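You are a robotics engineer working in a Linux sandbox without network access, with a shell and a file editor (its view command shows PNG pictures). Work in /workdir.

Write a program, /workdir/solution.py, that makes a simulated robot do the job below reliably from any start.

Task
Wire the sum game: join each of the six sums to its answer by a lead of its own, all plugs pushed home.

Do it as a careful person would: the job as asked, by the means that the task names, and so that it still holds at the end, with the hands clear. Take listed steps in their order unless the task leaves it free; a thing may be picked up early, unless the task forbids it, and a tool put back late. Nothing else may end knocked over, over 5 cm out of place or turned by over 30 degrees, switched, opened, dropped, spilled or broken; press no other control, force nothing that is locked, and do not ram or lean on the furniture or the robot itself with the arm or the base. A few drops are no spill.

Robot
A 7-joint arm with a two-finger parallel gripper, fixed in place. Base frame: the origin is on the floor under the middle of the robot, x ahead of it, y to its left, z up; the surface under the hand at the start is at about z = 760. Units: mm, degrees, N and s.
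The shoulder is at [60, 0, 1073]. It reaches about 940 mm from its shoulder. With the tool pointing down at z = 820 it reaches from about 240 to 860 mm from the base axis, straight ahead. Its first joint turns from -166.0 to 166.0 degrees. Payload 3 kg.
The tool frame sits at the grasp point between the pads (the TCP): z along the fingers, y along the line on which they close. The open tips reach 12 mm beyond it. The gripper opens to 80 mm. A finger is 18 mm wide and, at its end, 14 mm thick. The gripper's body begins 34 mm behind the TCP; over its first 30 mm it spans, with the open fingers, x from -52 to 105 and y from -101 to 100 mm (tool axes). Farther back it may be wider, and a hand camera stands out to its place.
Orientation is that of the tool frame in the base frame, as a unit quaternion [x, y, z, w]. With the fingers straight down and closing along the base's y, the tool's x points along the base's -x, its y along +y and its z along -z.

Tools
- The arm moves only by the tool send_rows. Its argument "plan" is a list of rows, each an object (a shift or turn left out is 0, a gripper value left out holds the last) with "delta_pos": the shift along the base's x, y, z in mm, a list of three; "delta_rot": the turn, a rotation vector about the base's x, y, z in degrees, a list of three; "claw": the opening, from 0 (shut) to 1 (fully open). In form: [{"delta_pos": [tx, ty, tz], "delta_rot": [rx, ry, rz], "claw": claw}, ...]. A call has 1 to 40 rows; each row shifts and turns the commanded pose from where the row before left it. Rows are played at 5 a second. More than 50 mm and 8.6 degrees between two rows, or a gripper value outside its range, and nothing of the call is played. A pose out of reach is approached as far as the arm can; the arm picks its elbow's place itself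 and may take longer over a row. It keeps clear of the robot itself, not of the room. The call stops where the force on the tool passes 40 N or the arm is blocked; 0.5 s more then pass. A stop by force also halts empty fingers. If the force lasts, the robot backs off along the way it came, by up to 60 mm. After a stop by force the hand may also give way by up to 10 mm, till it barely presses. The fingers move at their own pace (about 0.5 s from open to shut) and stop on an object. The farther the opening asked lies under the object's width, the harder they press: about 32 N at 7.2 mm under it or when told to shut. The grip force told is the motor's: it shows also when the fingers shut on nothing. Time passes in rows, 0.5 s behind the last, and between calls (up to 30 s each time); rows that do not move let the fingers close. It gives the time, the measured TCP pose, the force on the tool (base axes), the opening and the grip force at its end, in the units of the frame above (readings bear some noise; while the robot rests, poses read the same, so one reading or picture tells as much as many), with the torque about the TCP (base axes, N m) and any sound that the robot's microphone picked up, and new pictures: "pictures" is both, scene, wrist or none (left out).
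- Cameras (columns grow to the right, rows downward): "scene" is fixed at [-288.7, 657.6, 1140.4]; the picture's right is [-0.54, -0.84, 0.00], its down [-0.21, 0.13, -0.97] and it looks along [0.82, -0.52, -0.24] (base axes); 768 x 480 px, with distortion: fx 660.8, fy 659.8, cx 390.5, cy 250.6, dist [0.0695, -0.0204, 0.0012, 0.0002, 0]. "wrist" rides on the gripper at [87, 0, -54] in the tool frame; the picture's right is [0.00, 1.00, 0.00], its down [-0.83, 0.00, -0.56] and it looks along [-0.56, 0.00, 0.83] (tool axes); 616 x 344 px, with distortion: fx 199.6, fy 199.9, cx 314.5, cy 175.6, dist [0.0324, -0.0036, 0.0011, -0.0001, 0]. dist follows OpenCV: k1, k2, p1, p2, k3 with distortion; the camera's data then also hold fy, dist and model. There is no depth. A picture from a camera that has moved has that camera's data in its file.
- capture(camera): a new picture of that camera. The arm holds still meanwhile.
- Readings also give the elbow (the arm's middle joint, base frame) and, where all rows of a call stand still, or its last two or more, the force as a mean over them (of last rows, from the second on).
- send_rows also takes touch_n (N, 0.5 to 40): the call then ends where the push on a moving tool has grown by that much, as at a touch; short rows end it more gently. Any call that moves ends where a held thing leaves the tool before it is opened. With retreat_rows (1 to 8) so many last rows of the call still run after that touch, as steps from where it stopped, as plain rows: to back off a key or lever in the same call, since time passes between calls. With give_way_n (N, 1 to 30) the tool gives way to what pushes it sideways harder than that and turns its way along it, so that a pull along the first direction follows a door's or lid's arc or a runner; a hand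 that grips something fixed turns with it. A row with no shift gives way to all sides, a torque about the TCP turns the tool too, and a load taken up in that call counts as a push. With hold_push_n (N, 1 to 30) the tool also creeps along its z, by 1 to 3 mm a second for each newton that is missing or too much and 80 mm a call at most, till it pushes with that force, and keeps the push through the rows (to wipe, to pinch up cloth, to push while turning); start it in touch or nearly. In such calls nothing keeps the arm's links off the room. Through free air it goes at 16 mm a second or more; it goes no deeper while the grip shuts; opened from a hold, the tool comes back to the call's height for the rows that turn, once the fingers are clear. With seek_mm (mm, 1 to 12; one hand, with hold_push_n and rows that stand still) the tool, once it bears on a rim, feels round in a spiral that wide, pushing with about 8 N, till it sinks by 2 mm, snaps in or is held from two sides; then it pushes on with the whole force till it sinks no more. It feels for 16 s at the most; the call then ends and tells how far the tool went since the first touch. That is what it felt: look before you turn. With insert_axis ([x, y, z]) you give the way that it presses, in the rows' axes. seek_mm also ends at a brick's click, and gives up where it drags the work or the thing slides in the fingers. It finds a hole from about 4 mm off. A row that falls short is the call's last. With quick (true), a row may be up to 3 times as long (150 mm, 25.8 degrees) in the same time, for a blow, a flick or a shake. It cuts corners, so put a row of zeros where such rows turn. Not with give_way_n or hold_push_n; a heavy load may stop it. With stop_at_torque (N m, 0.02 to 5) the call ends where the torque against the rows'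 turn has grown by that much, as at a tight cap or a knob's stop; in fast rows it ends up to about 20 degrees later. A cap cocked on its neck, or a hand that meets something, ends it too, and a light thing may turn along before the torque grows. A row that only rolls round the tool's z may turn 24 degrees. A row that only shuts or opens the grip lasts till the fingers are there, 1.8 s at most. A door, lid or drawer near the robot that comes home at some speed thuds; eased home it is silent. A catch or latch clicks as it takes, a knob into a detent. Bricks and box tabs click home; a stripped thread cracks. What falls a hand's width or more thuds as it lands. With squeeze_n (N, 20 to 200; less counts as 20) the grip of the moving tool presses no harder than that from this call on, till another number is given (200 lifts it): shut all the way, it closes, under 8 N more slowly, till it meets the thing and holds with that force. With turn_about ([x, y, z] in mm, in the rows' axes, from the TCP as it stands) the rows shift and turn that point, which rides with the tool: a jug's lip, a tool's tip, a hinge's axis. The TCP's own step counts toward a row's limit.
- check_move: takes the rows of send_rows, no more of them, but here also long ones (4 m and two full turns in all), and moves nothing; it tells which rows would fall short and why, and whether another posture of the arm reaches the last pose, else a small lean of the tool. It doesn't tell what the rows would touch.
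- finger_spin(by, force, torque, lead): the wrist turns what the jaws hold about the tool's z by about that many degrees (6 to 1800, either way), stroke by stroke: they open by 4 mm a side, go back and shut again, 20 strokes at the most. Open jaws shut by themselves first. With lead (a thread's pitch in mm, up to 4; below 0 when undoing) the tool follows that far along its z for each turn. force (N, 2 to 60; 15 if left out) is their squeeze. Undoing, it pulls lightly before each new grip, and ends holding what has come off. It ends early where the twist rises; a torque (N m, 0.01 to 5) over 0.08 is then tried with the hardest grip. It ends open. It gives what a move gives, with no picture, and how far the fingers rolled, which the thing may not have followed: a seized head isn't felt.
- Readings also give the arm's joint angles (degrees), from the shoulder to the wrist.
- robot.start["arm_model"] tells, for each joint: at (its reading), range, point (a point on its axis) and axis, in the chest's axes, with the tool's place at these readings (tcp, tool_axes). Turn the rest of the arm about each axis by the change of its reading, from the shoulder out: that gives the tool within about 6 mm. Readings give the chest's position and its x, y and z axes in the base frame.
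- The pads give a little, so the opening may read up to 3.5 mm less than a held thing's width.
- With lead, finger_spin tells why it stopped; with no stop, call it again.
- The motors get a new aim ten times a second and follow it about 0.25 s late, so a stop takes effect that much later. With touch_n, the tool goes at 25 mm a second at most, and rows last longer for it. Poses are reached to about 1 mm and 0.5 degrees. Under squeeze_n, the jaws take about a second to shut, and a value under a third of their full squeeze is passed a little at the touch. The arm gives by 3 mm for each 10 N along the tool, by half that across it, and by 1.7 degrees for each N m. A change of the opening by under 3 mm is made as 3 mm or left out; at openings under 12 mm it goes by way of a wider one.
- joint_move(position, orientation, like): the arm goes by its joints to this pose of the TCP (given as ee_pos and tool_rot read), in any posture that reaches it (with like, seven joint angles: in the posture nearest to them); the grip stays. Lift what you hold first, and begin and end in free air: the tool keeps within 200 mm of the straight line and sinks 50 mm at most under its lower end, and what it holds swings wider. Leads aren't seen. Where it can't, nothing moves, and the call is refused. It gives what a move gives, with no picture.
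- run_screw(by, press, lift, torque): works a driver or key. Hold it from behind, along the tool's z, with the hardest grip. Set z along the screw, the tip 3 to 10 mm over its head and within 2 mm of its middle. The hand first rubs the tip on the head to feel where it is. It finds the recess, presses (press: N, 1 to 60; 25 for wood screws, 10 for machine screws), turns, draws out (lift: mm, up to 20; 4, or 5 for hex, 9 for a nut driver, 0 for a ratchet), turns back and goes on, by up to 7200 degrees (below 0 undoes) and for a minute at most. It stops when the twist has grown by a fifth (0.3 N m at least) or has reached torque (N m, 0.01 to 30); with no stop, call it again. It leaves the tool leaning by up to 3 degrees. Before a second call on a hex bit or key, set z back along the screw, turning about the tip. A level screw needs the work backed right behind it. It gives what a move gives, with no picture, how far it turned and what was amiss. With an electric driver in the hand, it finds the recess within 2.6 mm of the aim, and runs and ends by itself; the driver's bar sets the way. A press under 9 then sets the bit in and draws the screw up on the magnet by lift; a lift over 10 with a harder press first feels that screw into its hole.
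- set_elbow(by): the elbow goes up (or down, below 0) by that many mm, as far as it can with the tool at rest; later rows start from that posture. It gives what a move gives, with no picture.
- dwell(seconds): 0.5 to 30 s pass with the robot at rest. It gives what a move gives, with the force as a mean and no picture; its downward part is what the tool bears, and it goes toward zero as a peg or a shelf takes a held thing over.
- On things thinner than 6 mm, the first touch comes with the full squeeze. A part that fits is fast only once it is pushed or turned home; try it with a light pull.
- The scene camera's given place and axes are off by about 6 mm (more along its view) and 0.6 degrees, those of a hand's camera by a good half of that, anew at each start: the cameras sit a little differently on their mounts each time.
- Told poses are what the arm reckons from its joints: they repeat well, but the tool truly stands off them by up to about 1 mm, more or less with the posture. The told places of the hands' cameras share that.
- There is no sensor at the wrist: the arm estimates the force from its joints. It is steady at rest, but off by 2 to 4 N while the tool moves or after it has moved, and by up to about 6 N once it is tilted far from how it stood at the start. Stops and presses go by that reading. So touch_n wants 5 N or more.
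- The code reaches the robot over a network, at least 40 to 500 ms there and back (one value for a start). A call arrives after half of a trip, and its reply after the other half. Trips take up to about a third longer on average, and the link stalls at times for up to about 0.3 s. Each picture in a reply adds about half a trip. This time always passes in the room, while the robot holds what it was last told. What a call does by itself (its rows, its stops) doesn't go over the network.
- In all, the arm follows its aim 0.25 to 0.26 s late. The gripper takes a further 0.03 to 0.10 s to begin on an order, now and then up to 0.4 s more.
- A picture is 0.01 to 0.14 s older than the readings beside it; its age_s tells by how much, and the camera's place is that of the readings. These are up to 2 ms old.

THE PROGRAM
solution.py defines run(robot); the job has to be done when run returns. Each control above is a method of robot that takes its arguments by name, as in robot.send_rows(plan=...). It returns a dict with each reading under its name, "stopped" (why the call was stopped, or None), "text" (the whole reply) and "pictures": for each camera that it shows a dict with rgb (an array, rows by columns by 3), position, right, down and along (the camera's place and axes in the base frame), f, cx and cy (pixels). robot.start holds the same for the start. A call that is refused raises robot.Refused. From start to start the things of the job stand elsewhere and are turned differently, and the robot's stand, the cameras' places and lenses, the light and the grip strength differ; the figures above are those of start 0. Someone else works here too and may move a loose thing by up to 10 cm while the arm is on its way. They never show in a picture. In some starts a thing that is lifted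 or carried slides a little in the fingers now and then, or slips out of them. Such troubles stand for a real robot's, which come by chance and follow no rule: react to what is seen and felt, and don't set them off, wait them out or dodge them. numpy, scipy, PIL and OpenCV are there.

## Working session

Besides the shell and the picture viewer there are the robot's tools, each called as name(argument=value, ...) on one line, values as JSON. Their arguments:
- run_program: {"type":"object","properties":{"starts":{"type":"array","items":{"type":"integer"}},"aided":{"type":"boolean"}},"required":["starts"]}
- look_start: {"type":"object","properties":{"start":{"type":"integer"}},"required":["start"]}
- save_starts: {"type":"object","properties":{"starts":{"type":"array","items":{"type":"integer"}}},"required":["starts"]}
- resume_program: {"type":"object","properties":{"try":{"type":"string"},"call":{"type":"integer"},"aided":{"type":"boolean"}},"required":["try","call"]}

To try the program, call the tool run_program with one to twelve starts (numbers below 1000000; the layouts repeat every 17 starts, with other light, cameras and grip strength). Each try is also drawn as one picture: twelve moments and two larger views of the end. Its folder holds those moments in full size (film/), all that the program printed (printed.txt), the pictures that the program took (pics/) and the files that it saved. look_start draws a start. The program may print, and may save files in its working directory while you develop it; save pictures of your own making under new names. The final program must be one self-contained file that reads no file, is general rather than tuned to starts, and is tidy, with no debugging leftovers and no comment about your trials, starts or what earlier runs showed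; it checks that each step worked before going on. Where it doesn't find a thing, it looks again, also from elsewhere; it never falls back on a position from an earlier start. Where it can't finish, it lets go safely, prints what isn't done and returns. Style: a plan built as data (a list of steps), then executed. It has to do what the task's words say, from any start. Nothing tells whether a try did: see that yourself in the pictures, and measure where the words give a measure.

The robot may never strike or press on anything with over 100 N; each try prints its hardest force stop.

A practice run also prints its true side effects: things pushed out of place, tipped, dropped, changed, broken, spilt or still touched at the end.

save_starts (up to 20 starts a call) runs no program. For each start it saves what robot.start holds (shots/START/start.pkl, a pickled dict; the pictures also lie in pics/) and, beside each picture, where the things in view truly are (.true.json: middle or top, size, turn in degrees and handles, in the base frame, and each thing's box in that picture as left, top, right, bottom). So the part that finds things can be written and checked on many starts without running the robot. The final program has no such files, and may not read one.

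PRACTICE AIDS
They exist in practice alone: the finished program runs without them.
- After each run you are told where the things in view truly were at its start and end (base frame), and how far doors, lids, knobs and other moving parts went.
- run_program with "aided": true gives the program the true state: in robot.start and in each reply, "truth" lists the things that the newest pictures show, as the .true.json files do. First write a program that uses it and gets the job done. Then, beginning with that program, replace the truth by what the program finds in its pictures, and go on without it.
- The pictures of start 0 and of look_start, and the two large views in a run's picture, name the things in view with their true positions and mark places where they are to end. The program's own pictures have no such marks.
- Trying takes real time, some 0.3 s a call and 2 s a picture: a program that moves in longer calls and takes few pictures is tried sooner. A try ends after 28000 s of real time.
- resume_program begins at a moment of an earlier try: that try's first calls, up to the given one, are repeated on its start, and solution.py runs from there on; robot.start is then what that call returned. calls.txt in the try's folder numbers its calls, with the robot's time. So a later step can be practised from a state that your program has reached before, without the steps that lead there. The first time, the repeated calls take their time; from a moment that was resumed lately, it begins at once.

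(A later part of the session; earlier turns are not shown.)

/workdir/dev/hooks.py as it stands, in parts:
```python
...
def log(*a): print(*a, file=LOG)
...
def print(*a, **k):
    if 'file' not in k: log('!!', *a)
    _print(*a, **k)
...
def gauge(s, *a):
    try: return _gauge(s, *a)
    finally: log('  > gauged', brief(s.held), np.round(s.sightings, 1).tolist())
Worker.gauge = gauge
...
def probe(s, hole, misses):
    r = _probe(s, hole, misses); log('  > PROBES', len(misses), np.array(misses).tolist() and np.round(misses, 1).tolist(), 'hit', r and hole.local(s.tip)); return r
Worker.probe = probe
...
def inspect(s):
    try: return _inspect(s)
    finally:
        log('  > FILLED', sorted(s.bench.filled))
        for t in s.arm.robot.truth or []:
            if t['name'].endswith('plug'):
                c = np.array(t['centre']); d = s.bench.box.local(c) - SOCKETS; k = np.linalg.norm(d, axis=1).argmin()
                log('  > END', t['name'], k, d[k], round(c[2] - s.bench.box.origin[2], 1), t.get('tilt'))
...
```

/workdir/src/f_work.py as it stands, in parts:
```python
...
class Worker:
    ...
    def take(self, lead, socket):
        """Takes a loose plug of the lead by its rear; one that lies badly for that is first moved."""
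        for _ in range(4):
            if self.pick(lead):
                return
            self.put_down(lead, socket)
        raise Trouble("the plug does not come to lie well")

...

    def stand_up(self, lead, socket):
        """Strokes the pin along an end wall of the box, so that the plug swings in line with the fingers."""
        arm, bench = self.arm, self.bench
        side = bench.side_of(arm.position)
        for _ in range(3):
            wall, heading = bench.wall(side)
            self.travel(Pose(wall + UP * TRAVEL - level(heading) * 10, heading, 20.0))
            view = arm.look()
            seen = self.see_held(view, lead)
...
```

run_program(starts=[20,21,22,23,24,25,26,27,28,29,30,31], aided=true)

```text
start 20: the program ran to its end; ended at 1222 s after 886 calls; force stops 1, the hardest at 58 N; side effects: none; picture: runs/017_start20/film.png
truly, at the start (base frame, mm): red lead middle [30.0, 617.0, 772.0]; red plug middle [87.0, 534.0, 775.0], turned 121.0 degrees; red plug middle [114.0, 560.0, 775.0], turned -143.0 degrees; blue lead middle [84.0, 671.0, 772.0]; blue plug middle [141.0, 587.0, 775.0], turned -160.0 degrees; blue plug middle [168.0, 614.0, 775.0], turned 152.0 degrees; green lead middle [138.0, 725.0, 772.0]; green plug middle [195.0, 641.0, 775.0], turned 57.0 degrees; green plug middle [222.0, 668.0, 775.0], turned -145.0 degrees; orange lead middle [476.0, 172.0, 772.0]; orange plug middle [392.0, 229.0, 775.0], turned -160.0 degrees; orange plug middle [419.0, 256.0, 775.0], turned 56.0 degrees; purple lead middle [530.0, 226.0, 772.0]; purple plug middle [446.0, 282.0, 775.0], turned -159.0 degrees; purple plug middle [473.0, 309.0, 775.0], turned 56.0 degrees; black lead middle [583.0, 280.0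, 772.0]
truly, at the end (base frame, mm): red lead middle [286.0, 564.0, 837.0]; red plug middle [224.0, 546.0, 816.0], turned -56.0 degrees; red plug middle [327.0, 506.0, 816.0], turned 93.0 degrees; blue lead middle [265.0, 508.0, 834.0]; blue plug middle [257.0, 575.0, 816.0], turned -71.0 degrees; blue plug middle [342.0, 427.0, 816.0], turned 81.0 degrees; green lead middle [345.0, 477.0, 866.0]; green plug middle [253.0, 517.0, 816.0], turned -56.0 degrees; green plug middle [430.0, 401.0, 816.0], turned 5.0 degrees; orange lead middle [356.0, 457.0, 838.0]; orange plug middle [402.0, 368.0, 816.0], turned -23.0 degrees; orange plug middle [292.0, 540.0, 816.0], turned -168.0 degrees; purple lead middle [433.0, 428.0, 847.0]; purple plug middle [372.0, 398.0, 816.0], turned -10.0 degrees; purple plug middle [396.0, 436.0, 816.0], turned 141.0 degrees; black lead middle [372.0, 435.0, 862.0]
All sums are joined to their answers.

start 21: the program ran to its end; ended at 1466 s after 824 calls; force stops 1, the hardest at 59 N; side effects: none; picture: runs/017_start21/film.png
truly, at the start (base frame, mm): red lead middle [508.0, 465.0, 772.0]; red plug middle [489.0, 366.0, 775.0], turned 76.0 degrees; red plug middle [527.0, 366.0, 775.0], turned 172.0 degrees; blue lead middle [583.0, 465.0, 772.0]; blue plug middle [565.0, 366.0, 775.0], turned 155.0 degrees; blue plug middle [603.0, 366.0, 775.0], turned 107.0 degrees; green lead middle [660.0, 465.0, 772.0]; green plug middle [641.0, 366.0, 775.0], turned 12.0 degrees; green plug middle [679.0, 366.0, 775.0], turned 170.0 degrees; orange lead middle [508.0, -165.0, 772.0]; orange plug middle [489.0, -65.0, 775.0], turned 155.0 degrees; orange plug middle [527.0, -65.0, 775.0], turned 11.0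 degrees; purple lead middle [584.0, -165.0, 772.0]; purple plug middle [565.0, -65.0, 775.0], turned 156.0 degrees; purple plug middle [603.0, -65.0, 775.0], turned 11.0 degrees; black lead middle [660.0, -164.0, 772.0]
truly, at the end (base frame, mm): red lead middle [649.0, 245.0, 838.0]; red plug middle [593.0, 276.0, 816.0], turned -94.0 degrees; red plug middle [637.0, 175.0, 816.0], turned 51.0 degrees; blue lead middle [595.0, 218.0, 834.0]; blue plug middle [637.0, 273.0, 816.0], turned -103.0 degrees; blue plug middle [594.0, 108.0, 816.0], turned 53.0 degrees; green lead middle [615.0, 134.0, 850.0]; green plug middle [593.0, 234.0, 816.0], turned -86.0 degrees; green plug middle [638.0, 28.0, 816.0], turned -37.0 degrees; orange lead middle [625.0, 120.0, 837.0]; orange plug middle [594.0, 24.0, 816.0], turned -78.0 degrees; orange plug middle [637.0, 224.0, 816.0], turned 145.0 degrees; purple lead middle [657.0, 40.0, 850.0]; purple plug middle [594.0, 66.0, 816.0], turned -53.0 degrees; purple plug middle [638.0, 77.0, 816.0], turned 94.0 degrees; black lead middle [603.0, 92.0, 868.0]
All sums are joined to their answers.

start 22: the program ran to its end; ended at 1287 s after 919 calls; force stops 6, the hardest at 64 N; side effects: none; picture: runs/017_start22/film.png
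truly, at the start (base frame, mm): red lead middle [508.0, 565.0, 772.0]; red plug middle [489.0, 466.0, 775.0], turned 76.0 degrees; red plug middle [527.0, 466.0, 775.0], turned 172.0 degrees; blue lead middle [583.0, 565.0, 772.0]; blue plug middle [565.0, 466.0, 775.0], turned 155.0 degrees; blue plug middle [603.0, 466.0, 775.0], turned 107.0 degrees; green lead middle [660.0, 565.0, 772.0]; green plug middle [641.0, 466.0, 775.0], turned 12.0 degrees; green plug middle [679.0, 466.0, 775.0], turned 170.0 degrees; orange lead middle [508.0, -65.0, 772.0]; orange plug middle [489.0, 35.0, 775.0], turned 155.0 degrees; orange plug middle [527.0, 35.0, 775.0], turned 11.0 degrees; purple lead middle [584.0, -65.0, 772.0]; purple plug middle [565.0, 35.0, 775.0], turned 156.0 degrees; purple plug middle [603.0, 35.0, 775.0], turned 11.0 degrees; black lead middle [660.0, -64.0, 772.0]
truly, at the end (base frame, mm): red lead middle [650.0, 344.0, 835.0]; red plug middle [593.0, 375.0, 816.0], turned -106.0 degrees; red plug middle [638.0, 273.0, 816.0], turned 34.0 degrees; blue lead middle [591.0, 317.0, 842.0]; blue plug middle [637.0, 371.0, 816.0], turned -117.0 degrees; blue plug middle [594.0, 207.0, 816.0], turned 75.0 degrees; green lead middle [632.0, 241.0, 865.0]; green plug middle [593.0, 333.0, 816.0], turned -69.0 degrees; green plug middle [638.0, 126.0, 816.0], turned -22.0 degrees; orange lead middle [623.0, 219.0, 832.0]; orange plug middle [594.0, 123.0, 816.0], turned -71.0 degrees; orange plug middle [637.0, 322.0, 816.0], turned 148.0 degrees; purple lead middle [656.0, 137.0, 850.0]; purple plug middle [594.0, 165.0, 816.0], turned -70.0 degrees; purple plug middle [638.0, 175.0, 816.0], turned 98.0 degrees; black lead middle [619.0, 240.0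, 854.0]
All sums are joined to their answers.

start 23: the program ran to its end; ended at 1315 s after 831 calls; force stops 1, the hardest at 58 N; side effects: none; picture: runs/017_start23/film.png
truly, at the start (base frame, mm): red lead middle [101.0, 617.0, 772.0]; red plug middle [158.0, 534.0, 775.0], turned 121.0 degrees; red plug middle [185.0, 560.0, 775.0], turned -143.0 degrees; blue lead middle [155.0, 671.0, 772.0]; blue plug middle [212.0, 587.0, 775.0], turned -160.0 degrees; blue plug middle [239.0, 614.0, 775.0], turned 152.0 degrees; green lead middle [209.0, 725.0, 772.0]; green plug middle [266.0, 641.0, 775.0], turned 57.0 degrees; green plug middle [292.0, 668.0, 775.0], turned -145.0 degrees; orange lead middle [546.0, 172.0, 772.0]; orange plug middle [463.0, 229.0, 775.0], turned -160.0 degrees; orange plug middle [490.0, 256.0, 775.0], turned 56.0 degrees; purple lead middle [600.0, 226.0, 772.0]; purple plug middle [517.0, 282.0, 775.0], turned -159.0 degrees; purple plug middle [543.0, 309.0, 775.0], turned 56.0 degrees; black lead middle [654.0, 280.0, 772.0]
truly, at the end (base frame, mm): red lead middle [356.0, 562.0, 836.0]; red plug middle [295.0, 545.0, 816.0], turned -46.0 degrees; red plug middle [397.0, 505.0, 816.0], turned 95.0 degrees; blue lead middle [336.0, 506.0, 835.0]; blue plug middle [328.0, 574.0, 816.0], turned -68.0 degrees; blue plug middle [413.0, 427.0, 816.0], turned 84.0 degrees; green lead middle [418.0, 475.0, 864.0]; green plug middle [325.0, 515.0, 816.0], turned -56.0 degrees; green plug middle [501.0, 401.0, 816.0], turned 3.0 degrees; orange lead middle [427.0, 456.0, 838.0]; orange plug middle [473.0, 367.0, 816.0], turned -24.0 degrees; orange plug middle [363.0, 539.0, 816.0], turned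 173.0 degrees; purple lead middle [505.0, 427.0, 848.0]; purple plug middle [443.0, 397.0, 816.0], turned -22.0 degrees; purple plug middle [467.0, 435.0, 816.0], turned 162.0 degrees; black lead middle [446.0, 438.0, 861.0]
the second plug for 8+7=15: the fingers did not get hold of the plug
the second plug for 8+7=15: the fingers did not get hold of the plug
the second plug for 8+7=15: the fingers did not get hold of the plug
All sums are joined to their answers.

start 24: the program ran to its end; ended at 1177 s after 812 calls; force stops 0; side effects: none; picture: runs/017_start24/film.png
truly, at the start (base frame, mm): red lead middle [-5.0, 652.0, 772.0]; red plug middle [52.0, 569.0, 775.0], turned 121.0 degrees; red plug middle [79.0, 596.0, 775.0], turned -143.0 degrees; blue lead middle [49.0, 706.0, 772.0]; blue plug middle [106.0, 623.0, 775.0], turned -160.0 degrees; blue plug middle [133.0, 649.0, 775.0], turned 152.0 degrees; green lead middle [102.0, 760.0, 772.0]; green plug middle [159.0, 676.0, 775.0], turned 57.0 degrees; green plug middle [186.0, 703.0, 775.0], turned -145.0 degrees; orange lead middle [440.0, 207.0, 772.0]; orange plug middle [357.0, 264.0, 775.0], turned -160.0 degrees; orange plug middle [384.0, 291.0, 775.0], turned 56.0 degrees; purple lead middle [494.0, 261.0, 772.0]; purple plug middle [411.0, 318.0, 775.0], turned -159.0 degrees; purple plug middle [437.0, 345.0, 775.0], turned 56.0 degrees; black lead middle [548.0, 315.0, 772.0]
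truly, at the end (base frame, mm): red lead middle [248.0, 597.0, 835.0]; red plug middle [189.0, 580.0, 816.0], turned -45.0 degrees; red plug middle [292.0, 539.0, 816.0], turned 73.0 degrees; blue lead middle [229.0, 539.0, 836.0]; blue plug middle [223.0, 608.0, 816.0], turned -55.0 degrees; blue plug middle [308.0, 461.0, 816.0], turned 79.0 degrees; green lead middle [315.0, 509.0, 855.0]; green plug middle [219.0, 550.0, 816.0], turned -51.0 degrees; green plug middle [396.0, 435.0, 816.0], turned 3.0 degrees; orange lead middle [322.0, 493.0, 834.0]; orange plug middle [367.0, 402.0, 816.0], turned -23.0 degrees; orange plug middle [257.0, 574.0, 816.0], turned -164.0 degrees; purple lead middle [376.0, 486.0, 835.0]; purple plug middle [337.0, 431.0, 816.0], turned -22.0 degrees; purple plug middle [361.0, 470.0, 816.0], turned 143.0 degrees; black lead middle [333.0, 470.0, 861.0]
All sums are joined to their answers.

start 25: the program ran to its end; ended at 2791 s after 1627 calls; force stops 4, the hardest at 71 N; side effects: none; picture: runs/017_start25/film.png
truly, at the start (base frame, mm): red lead middle [101.0, 688.0, 772.0]; red plug middle [158.0, 604.0, 775.0], turned 121.0 degrees; red plug middle [185.0, 631.0, 775.0], turned -143.0 degrees; blue lead middle [155.0, 741.0, 772.0]; blue plug middle [212.0, 658.0, 775.0], turned -160.0 degrees; blue plug middle [239.0, 685.0, 775.0], turned 152.0 degrees; green lead middle [209.0, 795.0, 772.0]; green plug middle [266.0, 712.0, 775.0], turned 57.0 degrees; green plug middle [292.0, 739.0, 775.0], turned -145.0 degrees; orange lead middle [546.0, 243.0, 772.0]; orange plug middle [463.0, 299.0, 775.0], turned -160.0 degrees; orange plug middle [490.0, 326.0, 775.0], turned 56.0 degrees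; purple lead middle [600.0, 296.0, 772.0]; purple plug middle [517.0, 353.0, 775.0], turned -159.0 degrees; purple plug middle [543.0, 380.0, 775.0], turned 56.0 degrees; black lead middle [654.0, 350.0, 772.0]
truly, at the end (base frame, mm): red lead middle [251.0, 679.0, 774.0]; red plug middle [322.0, 676.0, 775.0], turned -49.0 degrees; red plug middle [342.0, 627.0, 776.0], turned -53.0 degrees; blue lead middle [203.0, 678.0, 784.0]; blue plug middle [116.0, 689.0, 775.0], turned 44.0 degrees; blue plug middle [334.0, 667.0, 775.0], turned -69.0 degrees; green lead middle [214.0, 799.0, 772.0]; green plug middle [280.0, 723.0, 775.0], turned 55.0 degrees; green plug middle [297.0, 744.0, 775.0], turned 71.0 degrees; orange lead middle [597.0, 336.0, 834.0]; orange plug middle [695.0, 376.0, 816.0], turned 44.0 degrees; orange plug middle [523.0, 266.0, 816.0], turned -5.0 degrees; purple lead middle [818.0, 265.0, 765.0]; purple plug middle [760.0, 342.0, 775.0], turned -178.0 degrees; purple plug middle [770.0, 352.0, 770.0], turned 38.0 degrees; black lead middle [772.0, 348.0, 764.0]
lug of the lead is seen where it can be taken
the first plug for 18/2=9: no plug of the lead is seen where it can be taken
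the first plug for 18/2=9: no plug of the lead is seen where it can be taken
the first plug for 8+7=15: no plug of the lead is seen where it can be taken
the first plug for 8+7=15: no plug of the lead is seen where it can be taken
the first plug for 8+7=15: no plug of the lead is seen where it can be taken
the first plug for 8+7=15: no plug of the lead is seen where it can be taken
the first plug for 9-5=4: no plug of the lead is seen where it can be taken
the first plug for 9-5=4: no plug of the lead is seen where it can be taken
the first plug for 9-5=4: no plug of the lead is seen where it can be taken
the first plug for 9-5=4: no plug of the lead is seen where it can be taken
the first plug for 2*6=12: the plug does not lie still
the first plug for 2*6=12: the plug does not lie still
the first plug for 2*6=12: the plug does not lie still
the first plug for 2*6=12: the plug does not lie still
the first plug for 3+4=7: the box is not to be seen
the first plug for 3+4=7: the box is not to be seen
the first plug for 3+4=7: the box is not to be seen
the first plug for 3+4=7: the box is not to be seen
the first plug for 14-8=6: no plug of the lead is seen where it can be taken
the first plug for 14-8=6: no plug of the lead is seen where it can be taken
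the first plug for 14-8=6: no plug of the lead is seen where it can be taken
the first plug for 14-8=6: no plug of the lead is seen where it can be taken
the first plug for 18/2=9: no plug of the lead is seen where it can be taken
the first plug for 18/2=9: no plug of the lead is seen where it can be taken
the first plug for 18/2=9: no plug of the lead is seen where it can be taken
the first plug for 18/2=9: no plug of the lead is seen where it can be taken
the first plug for 8+7=15: no plug of the lead is seen where it can be taken
the first plug for 8+7=15: no plug of the lead is seen where it can be taken
the first plug for 8+7=15: no plug of the lead is seen where it can be taken
the first plug for 8+7=15: no plug of the lead is seen where it can be taken
Not done: the first plug for 9-5=4, the second plug for 9-5=4, the first plug for 2*6=12, the second plug for 2*6=12, the first plug for 3+4=7, the second plug for 3+4=7, the first plug for 14-8=6, the second plug for 14-8=6, the first plug for 18/2=9, the second plug for 18/2=9, the first plug for 8+7=15, the second plug for 8+7=15.

start 26: the program ran to its end; ended at 1330 s after 908 calls; force stops 1, the hardest at 40 N; side effects: none; picture: runs/017_start26/film.png
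truly, at the start (base frame, mm): red lead middle [508.0, 465.0, 772.0]; red plug middle [489.0, 366.0, 775.0], turned 76.0 degrees; red plug middle [527.0, 366.0, 775.0], turned 172.0 degrees; blue lead middle [584.0, 465.0, 772.0]; blue plug middle [565.0, 366.0, 775.0], turned 155.0 degrees; blue plug middle [603.0, 366.0, 775.0], turned 107.0 degrees; green lead middle [660.0, 465.0, 772.0]; green plug middle [641.0, 366.0, 775.0], turned 12.0 degrees; green plug middle [679.0, 366.0, 775.0], turned 170.0 degrees; orange lead middle [508.0, -165.0, 772.0]; orange plug middle [489.0, -66.0, 775.0], turned 155.0 degrees; orange plug middle [527.0, -66.0, 775.0], turned 11.0 degrees; purple lead middle [584.0, -165.0, 772.0]; purple plug middle [565.0, -66.0, 775.0], turned 156.0 degrees; purple plug middle [603.0, -66.0, 775.0], turned 11.0 degrees; black lead middle [660.0, -165.0, 772.0]
truly, at the end (base frame, mm): red lead middle [651.0, 245.0, 837.0]; red plug middle [594.0, 277.0, 816.0], turned -99.0 degrees; red plug middle [638.0, 175.0, 816.0], turned 35.0 degrees; blue lead middle [597.0, 219.0, 835.0]; blue plug middle [638.0, 273.0, 816.0], turned -103.0 degrees; blue plug middle [594.0, 109.0, 816.0], turned 50.0 degrees; green lead middle [613.0, 129.0, 845.0]; green plug middle [594.0, 235.0, 816.0], turned -96.0 degrees; green plug middle [638.0, 28.0, 816.0], turned -41.0 degrees; orange lead middle [626.0, 120.0, 836.0]; orange plug middle [594.0, 25.0, 816.0], turned -82.0 degrees; orange plug middle [638.0, 224.0, 816.0], turned 150.0 degrees; purple lead middle [655.0, 39.0, 851.0]; purple plug middle [594.0, 67.0, 816.0], turned -62.0 degrees; purple plug middle [638.0, 77.0, 816.0], turned 96.0 degrees; black lead middle [611.0, 120.0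, 859.0]
the second plug for 8+7=15: the fingers did not get hold of the plug
All sums are joined to their answers.

start 27: the program ran to its end; ended at 2152 s after 1223 calls; force stops 1, the hardest at 57 N; side effects: none; picture: runs/017_start27/film.png
truly, at the start (base frame, mm): red lead middle [508.0, 565.0, 772.0]; red plug middle [489.0, 466.0, 775.0], turned 76.0 degrees; red plug middle [527.0, 466.0, 775.0], turned 172.0 degrees; blue lead middle [584.0, 565.0, 772.0]; blue plug middle [565.0, 466.0, 775.0], turned 155.0 degrees; blue plug middle [603.0, 466.0, 775.0], turned 107.0 degrees; green lead middle [660.0, 565.0, 772.0]; green plug middle [641.0, 466.0, 775.0], turned 12.0 degrees; green plug middle [679.0, 466.0, 775.0], turned 170.0 degrees; orange lead middle [508.0, -65.0, 772.0]; orange plug middle [489.0, 34.0, 775.0], turned 155.0 degrees; orange plug middle [527.0, 34.0, 775.0], turned 11.0 degrees; purple lead middle [584.0, -65.0, 772.0]; purple plug middle [565.0, 34.0, 775.0], turned 156.0 degrees; purple plug middle [603.0, 34.0, 775.0], turned 11.0 degrees; black lead middle [660.0, -65.0, 772.0]
truly, at the end (base frame, mm): red lead middle [508.0, 565.0, 772.0]; red plug middle [489.0, 466.0, 775.0], turned 123.0 degrees; red plug middle [527.0, 466.0, 775.0], turned 166.0 degrees; blue lead middle [584.0, 565.0, 772.0]; blue plug middle [565.0, 466.0, 775.0], turned 154.0 degrees; blue plug middle [603.0, 466.0, 775.0], turned 129.0 degrees; green lead middle [660.0, 565.0, 772.0]; green plug middle [641.0, 466.0, 775.0], turned 21.0 degrees; green plug middle [679.0, 466.0, 775.0], turned 164.0 degrees; orange lead middle [547.0, 41.0, 798.0]; orange plug middle [591.0, 121.0, 816.0], turned -92.0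 degrees; orange plug middle [550.0, -35.0, 776.0], turned -34.0 degrees; purple lead middle [658.0, 167.0, 837.0]; purple plug middle [592.0, 163.0, 816.0], turned -80.0 degrees; purple plug middle [636.0, 173.0, 816.0], turned 98.0 degrees; black lead middle [577.0, 126.0, 837.0]
ose
the first plug for 2*6=12: the arm fell short of a pose
the first plug for 3+4=7: the arm fell short of a pose
the first plug for 3+4=7: the arm fell short of a pose
the first plug for 3+4=7: the arm fell short of a pose
the first plug for 3+4=7: the arm fell short of a pose
the first plug for 14-8=6: the arm fell short of a pose
the first plug for 14-8=6: the arm fell short of a pose
the first plug for 14-8=6: the arm fell short of a pose
the first plug for 14-8=6: the arm fell short of a pose
the first plug for 18/2=9: the fingers did not get hold of the plug
the first plug for 18/2=9: the arm fell short of a pose
the first plug for 18/2=9: the arm fell short of a pose
the first plug for 18/2=9: the arm fell short of a pose
the first plug for 8+7=15: the arm fell short of a pose
the first plug for 8+7=15: the arm fell short of a pose
the first plug for 8+7=15: the arm fell short of a pose
the first plug for 8+7=15: the arm fell short of a pose
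checking the plugs: the arm fell short of a pose
the second plug for 9-5=4: the arm fell short of a pose
the second plug for 9-5=4: the arm fell short of a pose
the second plug for 9-5=4: the arm fell short of a pose
the second plug for 9-5=4: the arm fell short of a pose
the first plug for 2*6=12: the arm fell short of a pose
the first plug for 2*6=12: the arm fell short of a pose
the first plug for 2*6=12: the arm fell short of a pose
the first plug for 2*6=12: the arm fell short of a pose
the first plug for 3+4=7: the arm fell short of a pose
the first plug for 3+4=7: the arm fell short of a pose
the first plug for 3+4=7: the arm fell short of a pose
the first plug for 3+4=7: the arm fell short of a pose
the first plug for 14-8=6: the arm fell short of a pose
the first plug for 14-8=6: the arm fell short of a pose
the first plug for 14-8=6: the arm fell short of a pose
the first plug for 14-8=6: the arm fell short of a pose
the first plug for 18/2=9: the plug does not lie still
the second plug for 8+7=15: no plug of the lead is seen where it can be taken
the second plug for 8+7=15: no plug of the lead is seen where it can be taken
the second plug for 8+7=15: no plug of the lead is seen where it can be taken
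the second plug for 8+7=15: no plug of the lead is seen where it can be taken
Not done: the second plug for 9-5=4, the first plug for 2*6=12, the second plug for 2*6=12, the first plug for 3+4=7, the second plug for 3+4=7, the first plug for 14-8=6, the second plug for 14-8=6, the second plug for 8+7=15.

start 28: the program ran to its end; ended at 2562 s after 1528 calls; force stops 2, the hardest at 61 N; side effects: none; picture: runs/017_start28/film.png
truly, at the start (base frame, mm): red lead middle [101.0, 617.0, 772.0]; red plug middle [158.0, 534.0, 775.0], turned 121.0 degrees; red plug middle [185.0, 560.0, 775.0], turned -143.0 degrees; blue lead middle [155.0, 671.0, 772.0]; blue plug middle [212.0, 587.0, 775.0], turned -160.0 degrees; blue plug middle [239.0, 614.0, 775.0], turned 152.0 degrees; green lead middle [209.0, 725.0, 772.0]; green plug middle [266.0, 641.0, 775.0], turned 57.0 degrees; green plug middle [292.0, 668.0, 775.0], turned -145.0 degrees; orange lead middle [546.0, 172.0, 772.0]; orange plug middle [463.0, 229.0, 775.0], turned -160.0 degrees; orange plug middle [490.0, 256.0, 775.0], turned 56.0 degrees; purple lead middle [600.0, 226.0, 772.0]; purple plug middle [517.0, 282.0, 775.0], turned -159.0 degrees; purple plug middle [543.0, 309.0, 775.0], turned 56.0 degrees; black lead middle [654.0, 280.0, 772.0]
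truly, at the end (base frame, mm): red lead middle [358.0, 561.0, 837.0]; red plug middle [295.0, 544.0, 816.0], turned -62.0 degrees; red plug middle [398.0, 503.0, 816.0], turned 81.0 degrees; blue lead middle [334.0, 501.0, 842.0]; blue plug middle [329.0, 573.0, 816.0], turned -64.0 degrees; blue plug middle [414.0, 425.0, 816.0], turned 88.0 degrees; green lead middle [424.0, 488.0, 858.0]; green plug middle [325.0, 514.0, 815.0], turned -62.0 degrees; green plug middle [502.0, 399.0, 815.0], turned 18.0 degrees; orange lead middle [428.0, 455.0, 837.0]; orange plug middle [474.0, 366.0, 816.0], turned -29.0 degrees; orange plug middle [363.0, 538.0, 816.0], turned 168.0 degrees; purple lead middle [507.0, 418.0, 850.0]; purple plug middle [444.0, 396.0, 816.0], turned -14.0 degrees; purple plug middle [467.0, 434.0, 816.0], turned 134.0 degrees; black lead middle [460.0, 370.0, 820.0]
the second plug for 8+7=15: the plug does not stand straight in the fingers
the second plug for 8+7=15: the plug does not come to lie well
the second plug for 8+7=15: the plug does not come to lie well
the second plug for 8+7=15: the plug does not come to lie well
the second plug for 8+7=15: the plug does not come to lie well
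the second plug for 8+7=15: the plug does not come to lie well
the second plug for 8+7=15: the plug does not come to lie well
the second plug for 8+7=15: the plug does not come to lie well
the second plug for 8+7=15: the plug does not come to lie well
the second plug for 8+7=15: the plug does not come to lie well
the second plug for 8+7=15: the plug does not come to lie well
the second plug for 8+7=15: the plug does not come to lie well
Not done: the second plug for 8+7=15.

start 29: the program ran to its end; ended at 1355 s after 997 calls; force stops 3, the hardest at 60 N; side effects: none; picture: runs/017_start29/film.png
truly, at the start (base frame, mm): red lead middle [-5.0, 652.0, 772.0]; red plug middle [52.0, 569.0, 775.0], turned 121.0 degrees; red plug middle [79.0, 596.0, 775.0], turned -143.0 degrees; blue lead middle [49.0, 706.0, 772.0]; blue plug middle [106.0, 623.0, 775.0], turned -160.0 degrees; blue plug middle [133.0, 649.0, 775.0], turned 152.0 degrees; green lead middle [102.0, 760.0, 772.0]; green plug middle [159.0, 676.0, 775.0], turned 57.0 degrees; green plug middle [186.0, 703.0, 775.0], turned -145.0 degrees; orange lead middle [440.0, 207.0, 772.0]; orange plug middle [357.0, 264.0, 775.0], turned -160.0 degrees; orange plug middle [384.0, 291.0, 775.0], turned 56.0 degrees; purple lead middle [494.0, 261.0, 772.0]; purple plug middle [411.0, 318.0, 775.0], turned -159.0 degrees; purple plug middle [437.0, 345.0, 775.0], turned 56.0 degrees; black lead middle [548.0, 315.0, 772.0]
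truly, at the end (base frame, mm): red lead middle [250.0, 598.0, 838.0]; red plug middle [188.0, 580.0, 816.0], turned -53.0 degrees; red plug middle [291.0, 541.0, 816.0], turned 97.0 degrees; blue lead middle [224.0, 534.0, 840.0]; blue plug middle [222.0, 609.0, 816.0], turned -68.0 degrees; blue plug middle [308.0, 463.0, 816.0], turned 140.0 degrees; green lead middle [313.0, 515.0, 858.0]; green plug middle [218.0, 551.0, 816.0], turned -45.0 degrees; green plug middle [396.0, 437.0, 816.0], turned 20.0 degrees; orange lead middle [322.0, 493.0, 837.0]; orange plug middle [368.0, 404.0, 816.0], turned -33.0 degrees; orange plug middle [257.0, 575.0, 816.0], turned -168.0 degrees; purple lead middle [401.0, 456.0, 852.0]; purple plug middle [338.0, 433.0, 816.0], turned -24.0 degrees; purple plug middle [361.0, 472.0, 816.0], turned 139.0 degrees; black lead middle [339.0, 466.0, 852.0]
the second plug for 3+4=7: the plug does not go home
All sums are joined to their answers.

start 30: the program ran to its end; ended at 1557 s after 1028 calls; force stops 1, the hardest at 69 N; side effects: none; picture: runs/017_start30/film.png
truly, at the start (base frame, mm): red lead middle [101.0, 688.0, 772.0]; red plug middle [158.0, 604.0, 775.0], turned 121.0 degrees; blue lead middle [155.0, 741.0, 772.0]; blue plug middle [212.0, 658.0, 775.0], turned -160.0 degrees; blue plug middle [239.0, 685.0, 775.0], turned 152.0 degrees; green lead middle [209.0, 795.0, 772.0]; green plug middle [266.0, 712.0, 775.0], turned 57.0 degrees; green plug middle [292.0, 739.0, 775.0], turned -145.0 degrees; orange lead middle [546.0, 243.0, 772.0]; orange plug middle [463.0, 299.0, 775.0], turned -160.0 degrees; orange plug middle [490.0, 326.0, 775.0], turned 56.0 degrees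; purple lead middle [600.0, 296.0, 772.0]; purple plug middle [517.0, 353.0, 775.0], turned -159.0 degrees; purple plug middle [543.0, 380.0, 775.0], turned 56.0 degrees; black lead middle [654.0, 350.0, 772.0]; black plug middle [570.0, 407.0, 775.0], turned 85.0 degrees
truly, at the end (base frame, mm): red lead middle [361.0, 637.0, 837.0]; red plug middle [398.0, 575.0, 816.0], turned -105.0 degrees; red plug middle [295.0, 616.0, 816.0], turned -63.0 degrees; blue lead middle [336.0, 578.0, 834.0]; blue plug middle [328.0, 644.0, 816.0], turned -55.0 degrees; blue plug middle [413.0, 497.0, 816.0], turned 79.0 degrees; green lead middle [418.0, 552.0, 863.0]; green plug middle [324.0, 586.0, 815.0], turned -61.0 degrees; green plug middle [502.0, 471.0, 816.0], turned 4.0 degrees; orange lead middle [427.0, 528.0, 837.0]; orange plug middle [473.0, 438.0, 816.0], turned -31.0 degrees; orange plug middle [363.0, 610.0, 816.0], turned -168.0 degrees; purple lead middle [507.0, 492.0, 850.0]; purple plug middle [443.0, 467.0, 816.0], turned -20.0 degrees; purple plug middle [467.0, 506.0, 816.0], turned 156.0 degrees; black lead middle [448.0, 507.0, 861.0]
truly, parts that move: pocket game power switch turns from 0 (shut) to 50 (open) degrees: -0 at the start, -0 to -0 on the way, -0 at the end; cell tester test button slides from 0 (shut) to 3 (open) mm: -0 at the start, -0 to -0 on the way, -0 at the end; module fan turns from 0 (shut) to 360 (open) degrees: 0 at the start, 0 to 0 on the way, 0 at the end
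the first plug for 2*6=12: the plug does not go home
putting the plug down: the arm fell short of a pose
putting the plug down: the arm fell short of a pose
the second plug for 8+7=15: the fingers did not get hold of the plug
the second plug for 8+7=15: the fingers did not get hold of the plug
All sums are joined to their answers.

start 31: the program ran to its end; ended at 1197 s after 764 calls; force stops 1, the hardest at 40 N; side effects: none; picture: runs/017_start31/film.png
truly, at the start (base frame, mm): red lead middle [-5.0, 652.0, 772.0]; red plug middle [52.0, 569.0, 775.0], turned 121.0 degrees; red plug middle [79.0, 596.0, 775.0], turned -143.0 degrees; blue lead middle [49.0, 706.0, 772.0]; blue plug middle [106.0, 623.0, 775.0], turned -160.0 degrees; blue plug middle [133.0, 650.0, 775.0], turned 152.0 degrees; green lead middle [102.0, 760.0, 772.0]; green plug middle [159.0, 676.0, 775.0], turned 57.0 degrees; green plug middle [186.0, 703.0, 775.0], turned -145.0 degrees; orange lead middle [440.0, 207.0, 772.0]; orange plug middle [357.0, 264.0, 775.0], turned -160.0 degrees; orange plug middle [384.0, 291.0, 775.0], turned 56.0 degrees; purple lead middle [494.0, 261.0, 772.0]; purple plug middle [411.0, 318.0, 775.0], turned -159.0 degrees; purple plug middle [437.0, 345.0, 775.0], turned 56.0 degrees; black lead middle [548.0, 315.0, 772.0]
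truly, at the end (base frame, mm): red lead middle [249.0, 599.0, 837.0]; red plug middle [186.0, 580.0, 816.0], turned -66.0 degrees; red plug middle [289.0, 541.0, 816.0], turned 79.0 degrees; blue lead middle [226.0, 540.0, 837.0]; blue plug middle [219.0, 609.0, 815.0], turned -67.0 degrees; blue plug middle [306.0, 463.0, 816.0], turned 102.0 degrees; green lead middle [309.0, 515.0, 863.0]; green plug middle [216.0, 551.0, 816.0], turned -55.0 degrees; green plug middle [394.0, 438.0, 816.0], turned 6.0 degrees; orange lead middle [320.0, 496.0, 834.0]; orange plug middle [366.0, 404.0, 816.0], turned -40.0 degrees; orange plug middle [254.0, 575.0, 816.0], turned -143.0 degrees; purple lead middle [396.0, 466.0, 844.0]; purple plug middle [336.0, 434.0, 816.0], turned -7.0 degrees; purple plug middle [359.0, 472.0, 816.0], turned 142.0 degrees; black lead middle [339.0, 476.0, 858.0]
All sums are joined to their answers.
```

```bash
cd /workdir && cat > dev/sum.py <<'EOF'
# sum.py [-a] run... : one line for each step (only the eventful ones without -a)
import sys,re
ALL='-a' in sys.argv
def show(line):
    if line and (ALL or re.search(r'!!|DOWN|tug|m[2-9]|m1\d|UNSE|P\S+ P|s\S+ s-?\d|END', line)): print(line[:420])
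for run in [a for a in sys.argv[1:] if a!='-a']:
    print('---',run); line=''; ends=[]
    for l in open(f'/workdir/runs/{run}/log.txt'):
        l=l.strip()
        m=re.match(r'== (\w+) .*?(Lead\d)?.*#(\d+)',l)
        if m:
            n=m[1]
            if n in('pick','inspect') and ' ins' in line: show(line); line=''
            if n=='pick': line+=f' pick#{m[3]}'
            elif n=='put_down': line+=' DOWN'
            elif n=='insert': line+=f" ins{re.search(r', (\d+)\]',l)[1]}#{m[3]}"
            elif n not in('stand_up','lay_out','press','survey','recover'): line+=f' {n.upper() if n=="inspect" else n}#{m[3]}'
        elif l.startswith('> find'):
            m=re.search(r'Plug\(\[ *(\S+) +(\S+) *\] z(\S+) h(\S+) .*tilt=(\d+), turn=(-?\d+)',l)
            if m: line+=f'({float(m[1]):.0f},{float(m[2]):.0f},{m[4]}{"^" if float(m[3])>0 else ""} g{m[5]}/{m[6]})'
        elif l.startswith('> gauged'): line+=' a'+re.search(r' a(\S+)',l)[1]
        elif l.startswith('> PROBES'): line+=' m'+l.split()[2]+('x' if 'False' in l else '')
        elif l.startswith('> PUSH'): line+=(' s' if float(l.split()[2])<20 else ' P')+l.split()[3]
        elif l.startswith('> seat False'): line+=' UNSEATED'
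        elif l.startswith('> follow_box') and float(l.split()[2])>4: line+=' MOVED'+l.split()[2]
        elif l.startswith('> FILLED'): ends=[]; line+=f" F{l.count(',')+1}"
        elif l.startswith('> END'):
            m=re.search(r'END (\w+) plug (\d+) \[ *(\S+) +(\S+) *\] (\S+)',l)
            ends.append(f'{m[1][:3]}{m[2]}:{m[5]}'+('' if abs(float(m[3]))+abs(float(m[4]))<4 else '?'))
        elif l.startswith('!!'): line+=' !!'+l.split(': ',1)[-1].replace('the ','')[:22]
        elif 'Error' in l: line+=' '+l
    show(line); print('  ',' '.join(ends))
EOF
python dev/sum.py $(cd runs; ls -d 017_*)
```

```text
--- 017_start20
 pick#29(-126,-206,89 g45/0) ins12#53 a-0.2 m5x a-0.4 m5 s3.0 s1.7 s-0.4 P0.1
 pick#132(-91,-303,-142 g40/0) ins1#153 a3.6 m0 s-0.9 P3.5 P4.7 P0.1
 pick#452(25,204,-90 g45/8) ins7#476 a0.4 m0 s-6.0 P4.3 P0.0
 pick#581(-50,-208,90 g45/0) ins11#605 a-1.0 m0 s-1.8 P3.8 P0.4
 pick#658(-100,-320,-128 g45/0) ins4#679 a-1.4 m0 s0.3 P2.7 P0.3
 pick#789(-70,-269,-113 g45/0) ins9#813 a-1.4 m0 s-4.1 P5.3 P2.2 P0.1
 INSPECT#875 F12 !!!! All sums are joined
   red6:11.3 red2:11.3 blu0:11.3 blu10:11.3 gre7:11.3 gre5:11.3 ora12:11.3 ora1:11.3 pur11:11.3 pur4:11.3
--- 017_start21
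 pick#93(-87,-316,-140 g45/0) ins1#115 a-4.9 m2 s5.5 s4.1 P0.3
 pick#225(-92,313,133 g45/8) ins2#246 a-0.8 m0 s-0.1 P4.1 P0.0
 pick#294(-50,205,-91 g45/0) ins0#318 a0.7 m1 s2.6 s0.5 P0.3
 pick#736(-63,-266,-107 g45/0) DOWN pick#752(-120,-269,-116 g45/0) ins9#776 a-2.3 m0 s-1.2 P0.2
 INSPECT#813 F12 !!!! All sums are joined
   red6:11.4 red2:11.4 blu0:11.4 blu10:11.4 gre7:11.4 gre5:11.4 ora12:11.4 ora1:11.4 pur11:11.4 pur4:11.4
--- 017_start22
 pick#29(-126,-206,89 g45/0) ins12#53 a-1.8 m0 s-1.9 P4.3 P0.4
 pick#161(-126,206,-90 g45/0) ins6#185 a-0.4 m5x a0.6 m5 s2.9 s1.6 s0.6 P0.2
 pick#330(-50,207,-91 g45/24) ins0#354 a-0.0 m0 s0.4 P-7.2 P3.4 P-4.9 tug#415
 pick#478(26,208,-91 g15/12) DOWN pick#493(-122,297,168 g45/-16) ins7#517 a-2.0 m0 s0.8 P0.4
 pick#555(-123,304,109 g45/8) ins5#576 a-2.4 m1 s-3.3 P4.5 P0.1
 pick#697(-101,-319,-128 g45/0) ins4#718 a-0.6 m0 s-6.0 P5.4 P1.8
 pick#766(25,-205,90 g45/-8) ins3#793 a0.1 m0 s1.1 P3.4 P1.7
 pick#839(-70,-266,-113 g45/0) ins9#861 a-2.9 m2 s2.5 P0.2
 INSPECT#908 F12 !!!! All sums are joined
   red6:11.0 red2:11.0 blu0:11.0 blu10:11.0 gre7:11.0 gre5:11.0 ora12:11.0 ora1:11.0 pur11:11.0 pur4:11.0
--- 017_start23
 pick#274(-50,205,-90 g45/0) ins0#298 a0.0 m2 s-6.1 P-0.0
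 pick#711(-66,-260,-115 g45/16) !!fingers did not get ho pick#725(-56,-266,-103 g45/0) !!fingers did not get ho pick#739(-50,-268,-94 g45/-16) !!fingers did not get ho pick#756(-52,-268,-103 g40/-16) ins9#783 a-0.1 m0 s4.1 P0.2
 INSPECT#821 F12 !!!! All sums are joined
   red6:11.1 red2:11.1 blu0:11.1 blu10:11.1 gre7:11.1 gre5:11.1 ora12:11.1 ora1:11.1 pur11:11.1 pur4:11.1
--- 017_start24
 pick#583(-100,-316,-128 g45/0) ins4#604 a5.8 m5x a0.5 m6 s-0.7 P0.1
 INSPECT#801 F12 !!!! All sums are joined
   red6:10.9 red2:10.9 blu0:10.9 blu10:10.9 gre7:10.9 gre5:10.9 ora12:10.9 ora1:10.9 pur11:10.9 pur4:10.9
--- 017_start25
 !!views of box do not ag pick#57(-126,-206,90 g45/0) ins12#81 a-0.2 m0 s-0.4 P0.7
 pick#120(-90,-318,-123 g40/0) ins1#141 a0.2 m0 s-4.7 P5.2 P5.4 P5.9 tug#200 !!plug does not go home DOWN !!arm was stopped: stopp DOWN !!arm was stopped: stopp
 pick#209(-106,-287,40 g45/0) !!arm was stopped: stopp pick#222 !!no plug of lead is see pick#239 !!no plug of lead is see pick#256(-118,199,-88 g45/0) !!box is not to be seen DOWN pick#286(-118,332,139 g45/0) !!box is not to be seen DOWN pick#316(-115,327,103 g45/0) !!box is not to be seen DOWN pick#346(-96,331,103 g45/0) !!box is not to be seen DOWN pick#376(-43,201,-88 g45/8) !!box is not to be seen DOWN pick#407(
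   red0:-29.9? red0:-28.9? blu6:-29.9? blu0:-29.9? gre0:-29.9? gre0:-29.9? ora5:11.1? ora12:11.1? pur5:-29.9? pur5:-34.9?
--- 017_start26
 pick#91(-98,-306,-127 g40/0) ins1#112 a0.3 m0 s-1.7 P4.1 P4.5 P1.5
 pick#169(-126,206,-90 g45/0) ins6#193 a0.2 m1 s0.1 P2.3 P2.9 P2.4 tug#253
 pick#324(-50,205,-90 g45/0) ins0#348 a2.6 m2 s0.8 P1.0
 pick#634(-100,-311,-128 g45/0) ins4#655 a-1.5 m0 s0.7 P1.8 P0.7
 pick#700(26,-206,90 g45/-8) ins3#730 a-0.5 m0 s2.1 P4.1 P5.3 P0.5
 pick#792(-71,-264,-111 g45/0) !!fingers did not get ho pick#806(-63,-274,-103 g45/0) ins9#827 a-3.6 m3 s2.7 P4.3 P9.7 P0.1
 INSPECT#897 F12 !!!! All sums are joined
   red6:10.6 red2:10.6 blu0:10.6 blu10:10.6 gre7:10.6 gre5:10.6 ora12:10.6 ora1:10.6 pur11:10.6 pur4:10.6
--- 017_start27
 pick#94(-102,-292,-140 g40/0) ins1#115 a0.0 !!arm fell short of a po DOWN
 pick#126(-107,-317,-160 g45/0) ins1#147 a0.0 !!arm fell short of a po DOWN
 pick#158(-126,-215,132 g45/0) !!there is no room to ta pick#166(-137,-217,125 g45/0) ins1#187 a0.0 !!arm fell short of a po DOWN
 pick#198 !!arm fell short of a po pick#201 !!arm fell short of a po pick#204 !!arm fell short of a po pick#207 !!arm fell short of a po pick#210 !!arm fell short of a po pick#213 !!arm fell short of a po pick#216 !!arm fell short of a po pick#219 !!arm fell short of a po pick#222 !!arm fell short of a po pick#225 !!arm fell short of a po pick#228 !!arm fell short of a po pick#231 !!arm fell short of a po pick#234(-1
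 pick#269(-110,-291,176 g45/0) ins11#293 a0.0 !!arm fell short of a po DOWN
 pick#304(-74,-330,162 g35/-24) ins11#328 a0.0 !!arm fell short of a po DOWN
 pick#339(-65,-236,149 g45/0) ins11#364 a0.0 !!arm fell short of a po DOWN
 pick#375 !!arm fell short of a po pick#387 !!arm fell short of a po pick#399 !!arm fell short of a po pick#411 !!arm fell short of a po INSPECT#423 F1 !!arm fell short of a po pick#430(-133,-232,131 g45/0) ins1#452 a0.0 !!arm fell short of a po DOWN
 pick#463(-122,-317,-153 g45/0) ins1#484 a0.0 !!arm fell short of a po DOWN
 pick#495(-80,-252,151 g45/0) ins1#516 a0.0 !!arm fell short of a po DOWN
 pick#527(-118,-237,144 g45/0) ins1#548 a0.0 !!arm fell short of a po DOWN
 pick#559 !!arm fell short of a po pick#562 !!arm fell short of a po pick#565 !!arm fell short of a po pick#568 !!arm fell short of a po pick#571 !!arm fell short of a po pick#574 !!arm fell short of a po pick#577 !!arm fell short of a po pick#580 !!arm fell short of a po pick#583 !!arm fell short of a po pick#586 !!arm fell short of a po pick#589 !!arm fell short of a po pick#592 !!arm fell short of a po pick#595(-2
 pick#732(-107,-288,-57 g45/-8) ins1#753 a0.0 !!arm fell short of a po DOWN
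 pick#764(-22,-247,114 g45/0) ins1#786 a0.0 !!arm fell short of a po DOWN
 pick#797(-89,-298,46 g45/0) ins1#818 a0.0 !!arm fell short of a po DOWN
 pick#829 !!arm fell short of a po pick#832 !!arm fell short of a po pick#835 !!arm fell short of a po pick#838 !!arm fell short of a po pick#841 !!arm fell short of a po pick#844 !!arm fell short of a po pick#847 !!arm fell short of a po pick#850 !!arm fell short of a po pick#853 !!arm fell short of a po pick#856 !!arm fell short of a po pick#859 !!arm fell short of a po pick#862 !!arm fell short of a po pick#865(-5
 pick#965(-96,-321,-147 g45/0) ins4#986 a6.7 m5x a-2.2 m5 s1.6 s0.5 P0.1
 pick#1064(46,-197,81 g45/-16) DOWN pick#1080(-123,-260,-154 g45/8) ins3#1104 a-2.2 m0 s-0.7 P0.1
 pick#1144 !!no plug of lead is see pick#1161 !!no plug of lead is see pick#1178 !!no plug of lead is see pick#1195 !!no plug of lead is see INSPECT#1212 F4 !!second plug for 9-5=4,
   red6:-30.0? red6:-30.0? blu6:-30.0? blu6:-30.0? gre0:-30.0? gre0:-30.0? ora12:11.0 ora12:-29.0? pur11:11.0 pur4:11.0
--- 017_start28
 pick#279(-50,206,-90 g45/0) ins0#303 a1.3 m3 s0.9 P0.2
 pick#355(-71,294,137 g45/-8) ins10#376 a-1.2 m0 s-0.5 P4.3 P0.2
 pick#717(-68,-266,-110 g45/0) DOWN pick#733(-119,-265,-116 g45/0) ins9#754 a6.4 m5x a15.8 !!plug does not stand st DOWN
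 pick#817(-8,-216,-157 g0/24) DOWN pick#832(-78,-209,-174 g0/0) DOWN pick#847(-93,-216,-176 g15/0) DOWN pick#862(-93,-211,-180 g0/0) DOWN !!plug does not come to  pick#879(-93,-218,-175 g15/0) DOWN pick#894(-93,-217,-176 g15/0) DOWN pick#909(-94,-219,-174 g15/0) DOWN pick#924(-93,-217,-176 g15/0) DOWN !!plug does not come to  pick#941(-93,-212,-179 g0/0) DOWN pick#956(-94,-219,-174 g15/0) DOWN pick#971(-92,-218,-175 
   red6:11.2 red2:11.2 blu0:11.2 blu10:11.2 gre7:10.2 gre5:10.2 ora12:11.2 ora1:11.2 pur11:11.2 pur4:11.2
--- 017_start29
 pick#91(-88,-317,-121 g40/0) ins1#113 a-2.4 m0 s3.3 P5.0 P5.3 P5.0 tug#167
 pick#291(-51,205,-91 g45/0) ins0#315 a1.1 m2 s0.7 P1.5
 pick#360(-63,287,136 g40/0) ins10#381 a0.2 m0 s-5.7 P5.6 P5.0 P5.2 tug#436 !!plug does not go home DOWN
 pick#508(26,206,-90 g45/16) ins7#532 a-0.1 m0 s-0.0 P4.7 P5.1 P4.3 tug#584
 pick#716(-98,-314,-128 g45/0) ins4#737 a2.2 m3 s2.2 s2.2 s-0.0 P0.3
 pick#799(24,-207,88 g45/-8) ins3#826 a-1.9 m0 s-4.5 P5.8 P4.7 P4.4 tug#886
 pick#892(-43,-224,-136 g15/0) DOWN pick#907(-118,-262,-140 g45/0) ins9#928 a-2.0 m0 s-0.9 P4.2 P5.0 P5.1 tug#980
 INSPECT#986 F12 !!!! All sums are joined
   red6:11.0 red2:11.0 blu0:11.0 blu10:11.0 gre7:11.0 gre5:11.0 ora12:11.0 ora1:11.0 pur11:11.0 pur4:11.0
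--- 017_start30
 pick#29(-126,-206,90 g45/0) ins12#53 a0.3 m2 s0.3 P-0.1
 pick#100(-100,-302,-130 g40/0) ins1#121 a2.6 m0 s-0.8 P4.3 P4.5 P-0.6
 pick#185(-126,206,-90 g45/0) ins6#209 a2.3 m2 s2.4 s2.3 s2.3 P-4.9 P-4.2 P-4.8 tug#277 !!plug does not go home DOWN !!arm fell short of a po !!arm fell short of a po
 pick#348(-108,277,-132 g15/0) DOWN pick#363(-133,339,151 g45/0) ins2#384 a-0.3 m0 s0.0 P-0.1
 pick#491(-66,291,137 g45/-8) ins10#512 a-1.4 m0 s-5.0 P4.4 P0.1
 pick#752(-92,-300,-129 g45/0) ins4#773 a1.6 m2 s0.2 P1.6
 pick#882(-71,-264,-117 g45/8) !!fingers did not get ho pick#896(-67,-269,-104 g45/0) !!fingers did not get ho pick#913(-61,-272,-101 g45/0) DOWN pick#929(-121,-270,-117 g45/0) ins9#953 a-3.4 m0 s2.4 P3.6 P4.7 P3.8 tug#1011
 INSPECT#1017 F12 !!!! All sums are joined
   red2:11.4 red6:11.4 blu0:11.4 blu10:11.4 gre7:10.4 gre5:11.4 ora12:11.4 ora1:11.4 pur11:11.4 pur4:11.4
--- 017_start31
 pick#90(-95,-300,-128 g40/0) ins1#111 a4.0 m1 s2.7 s2.6 s-1.4 P0.4
 INSPECT#753 F12 !!!! All sums are joined
   red6:11.1 red2:11.1 blu0:10.1 blu10:11.1 gre7:11.1 gre5:11.1 ora12:11.1 ora1:11.1 pur11:11.1 pur4:11.1
```

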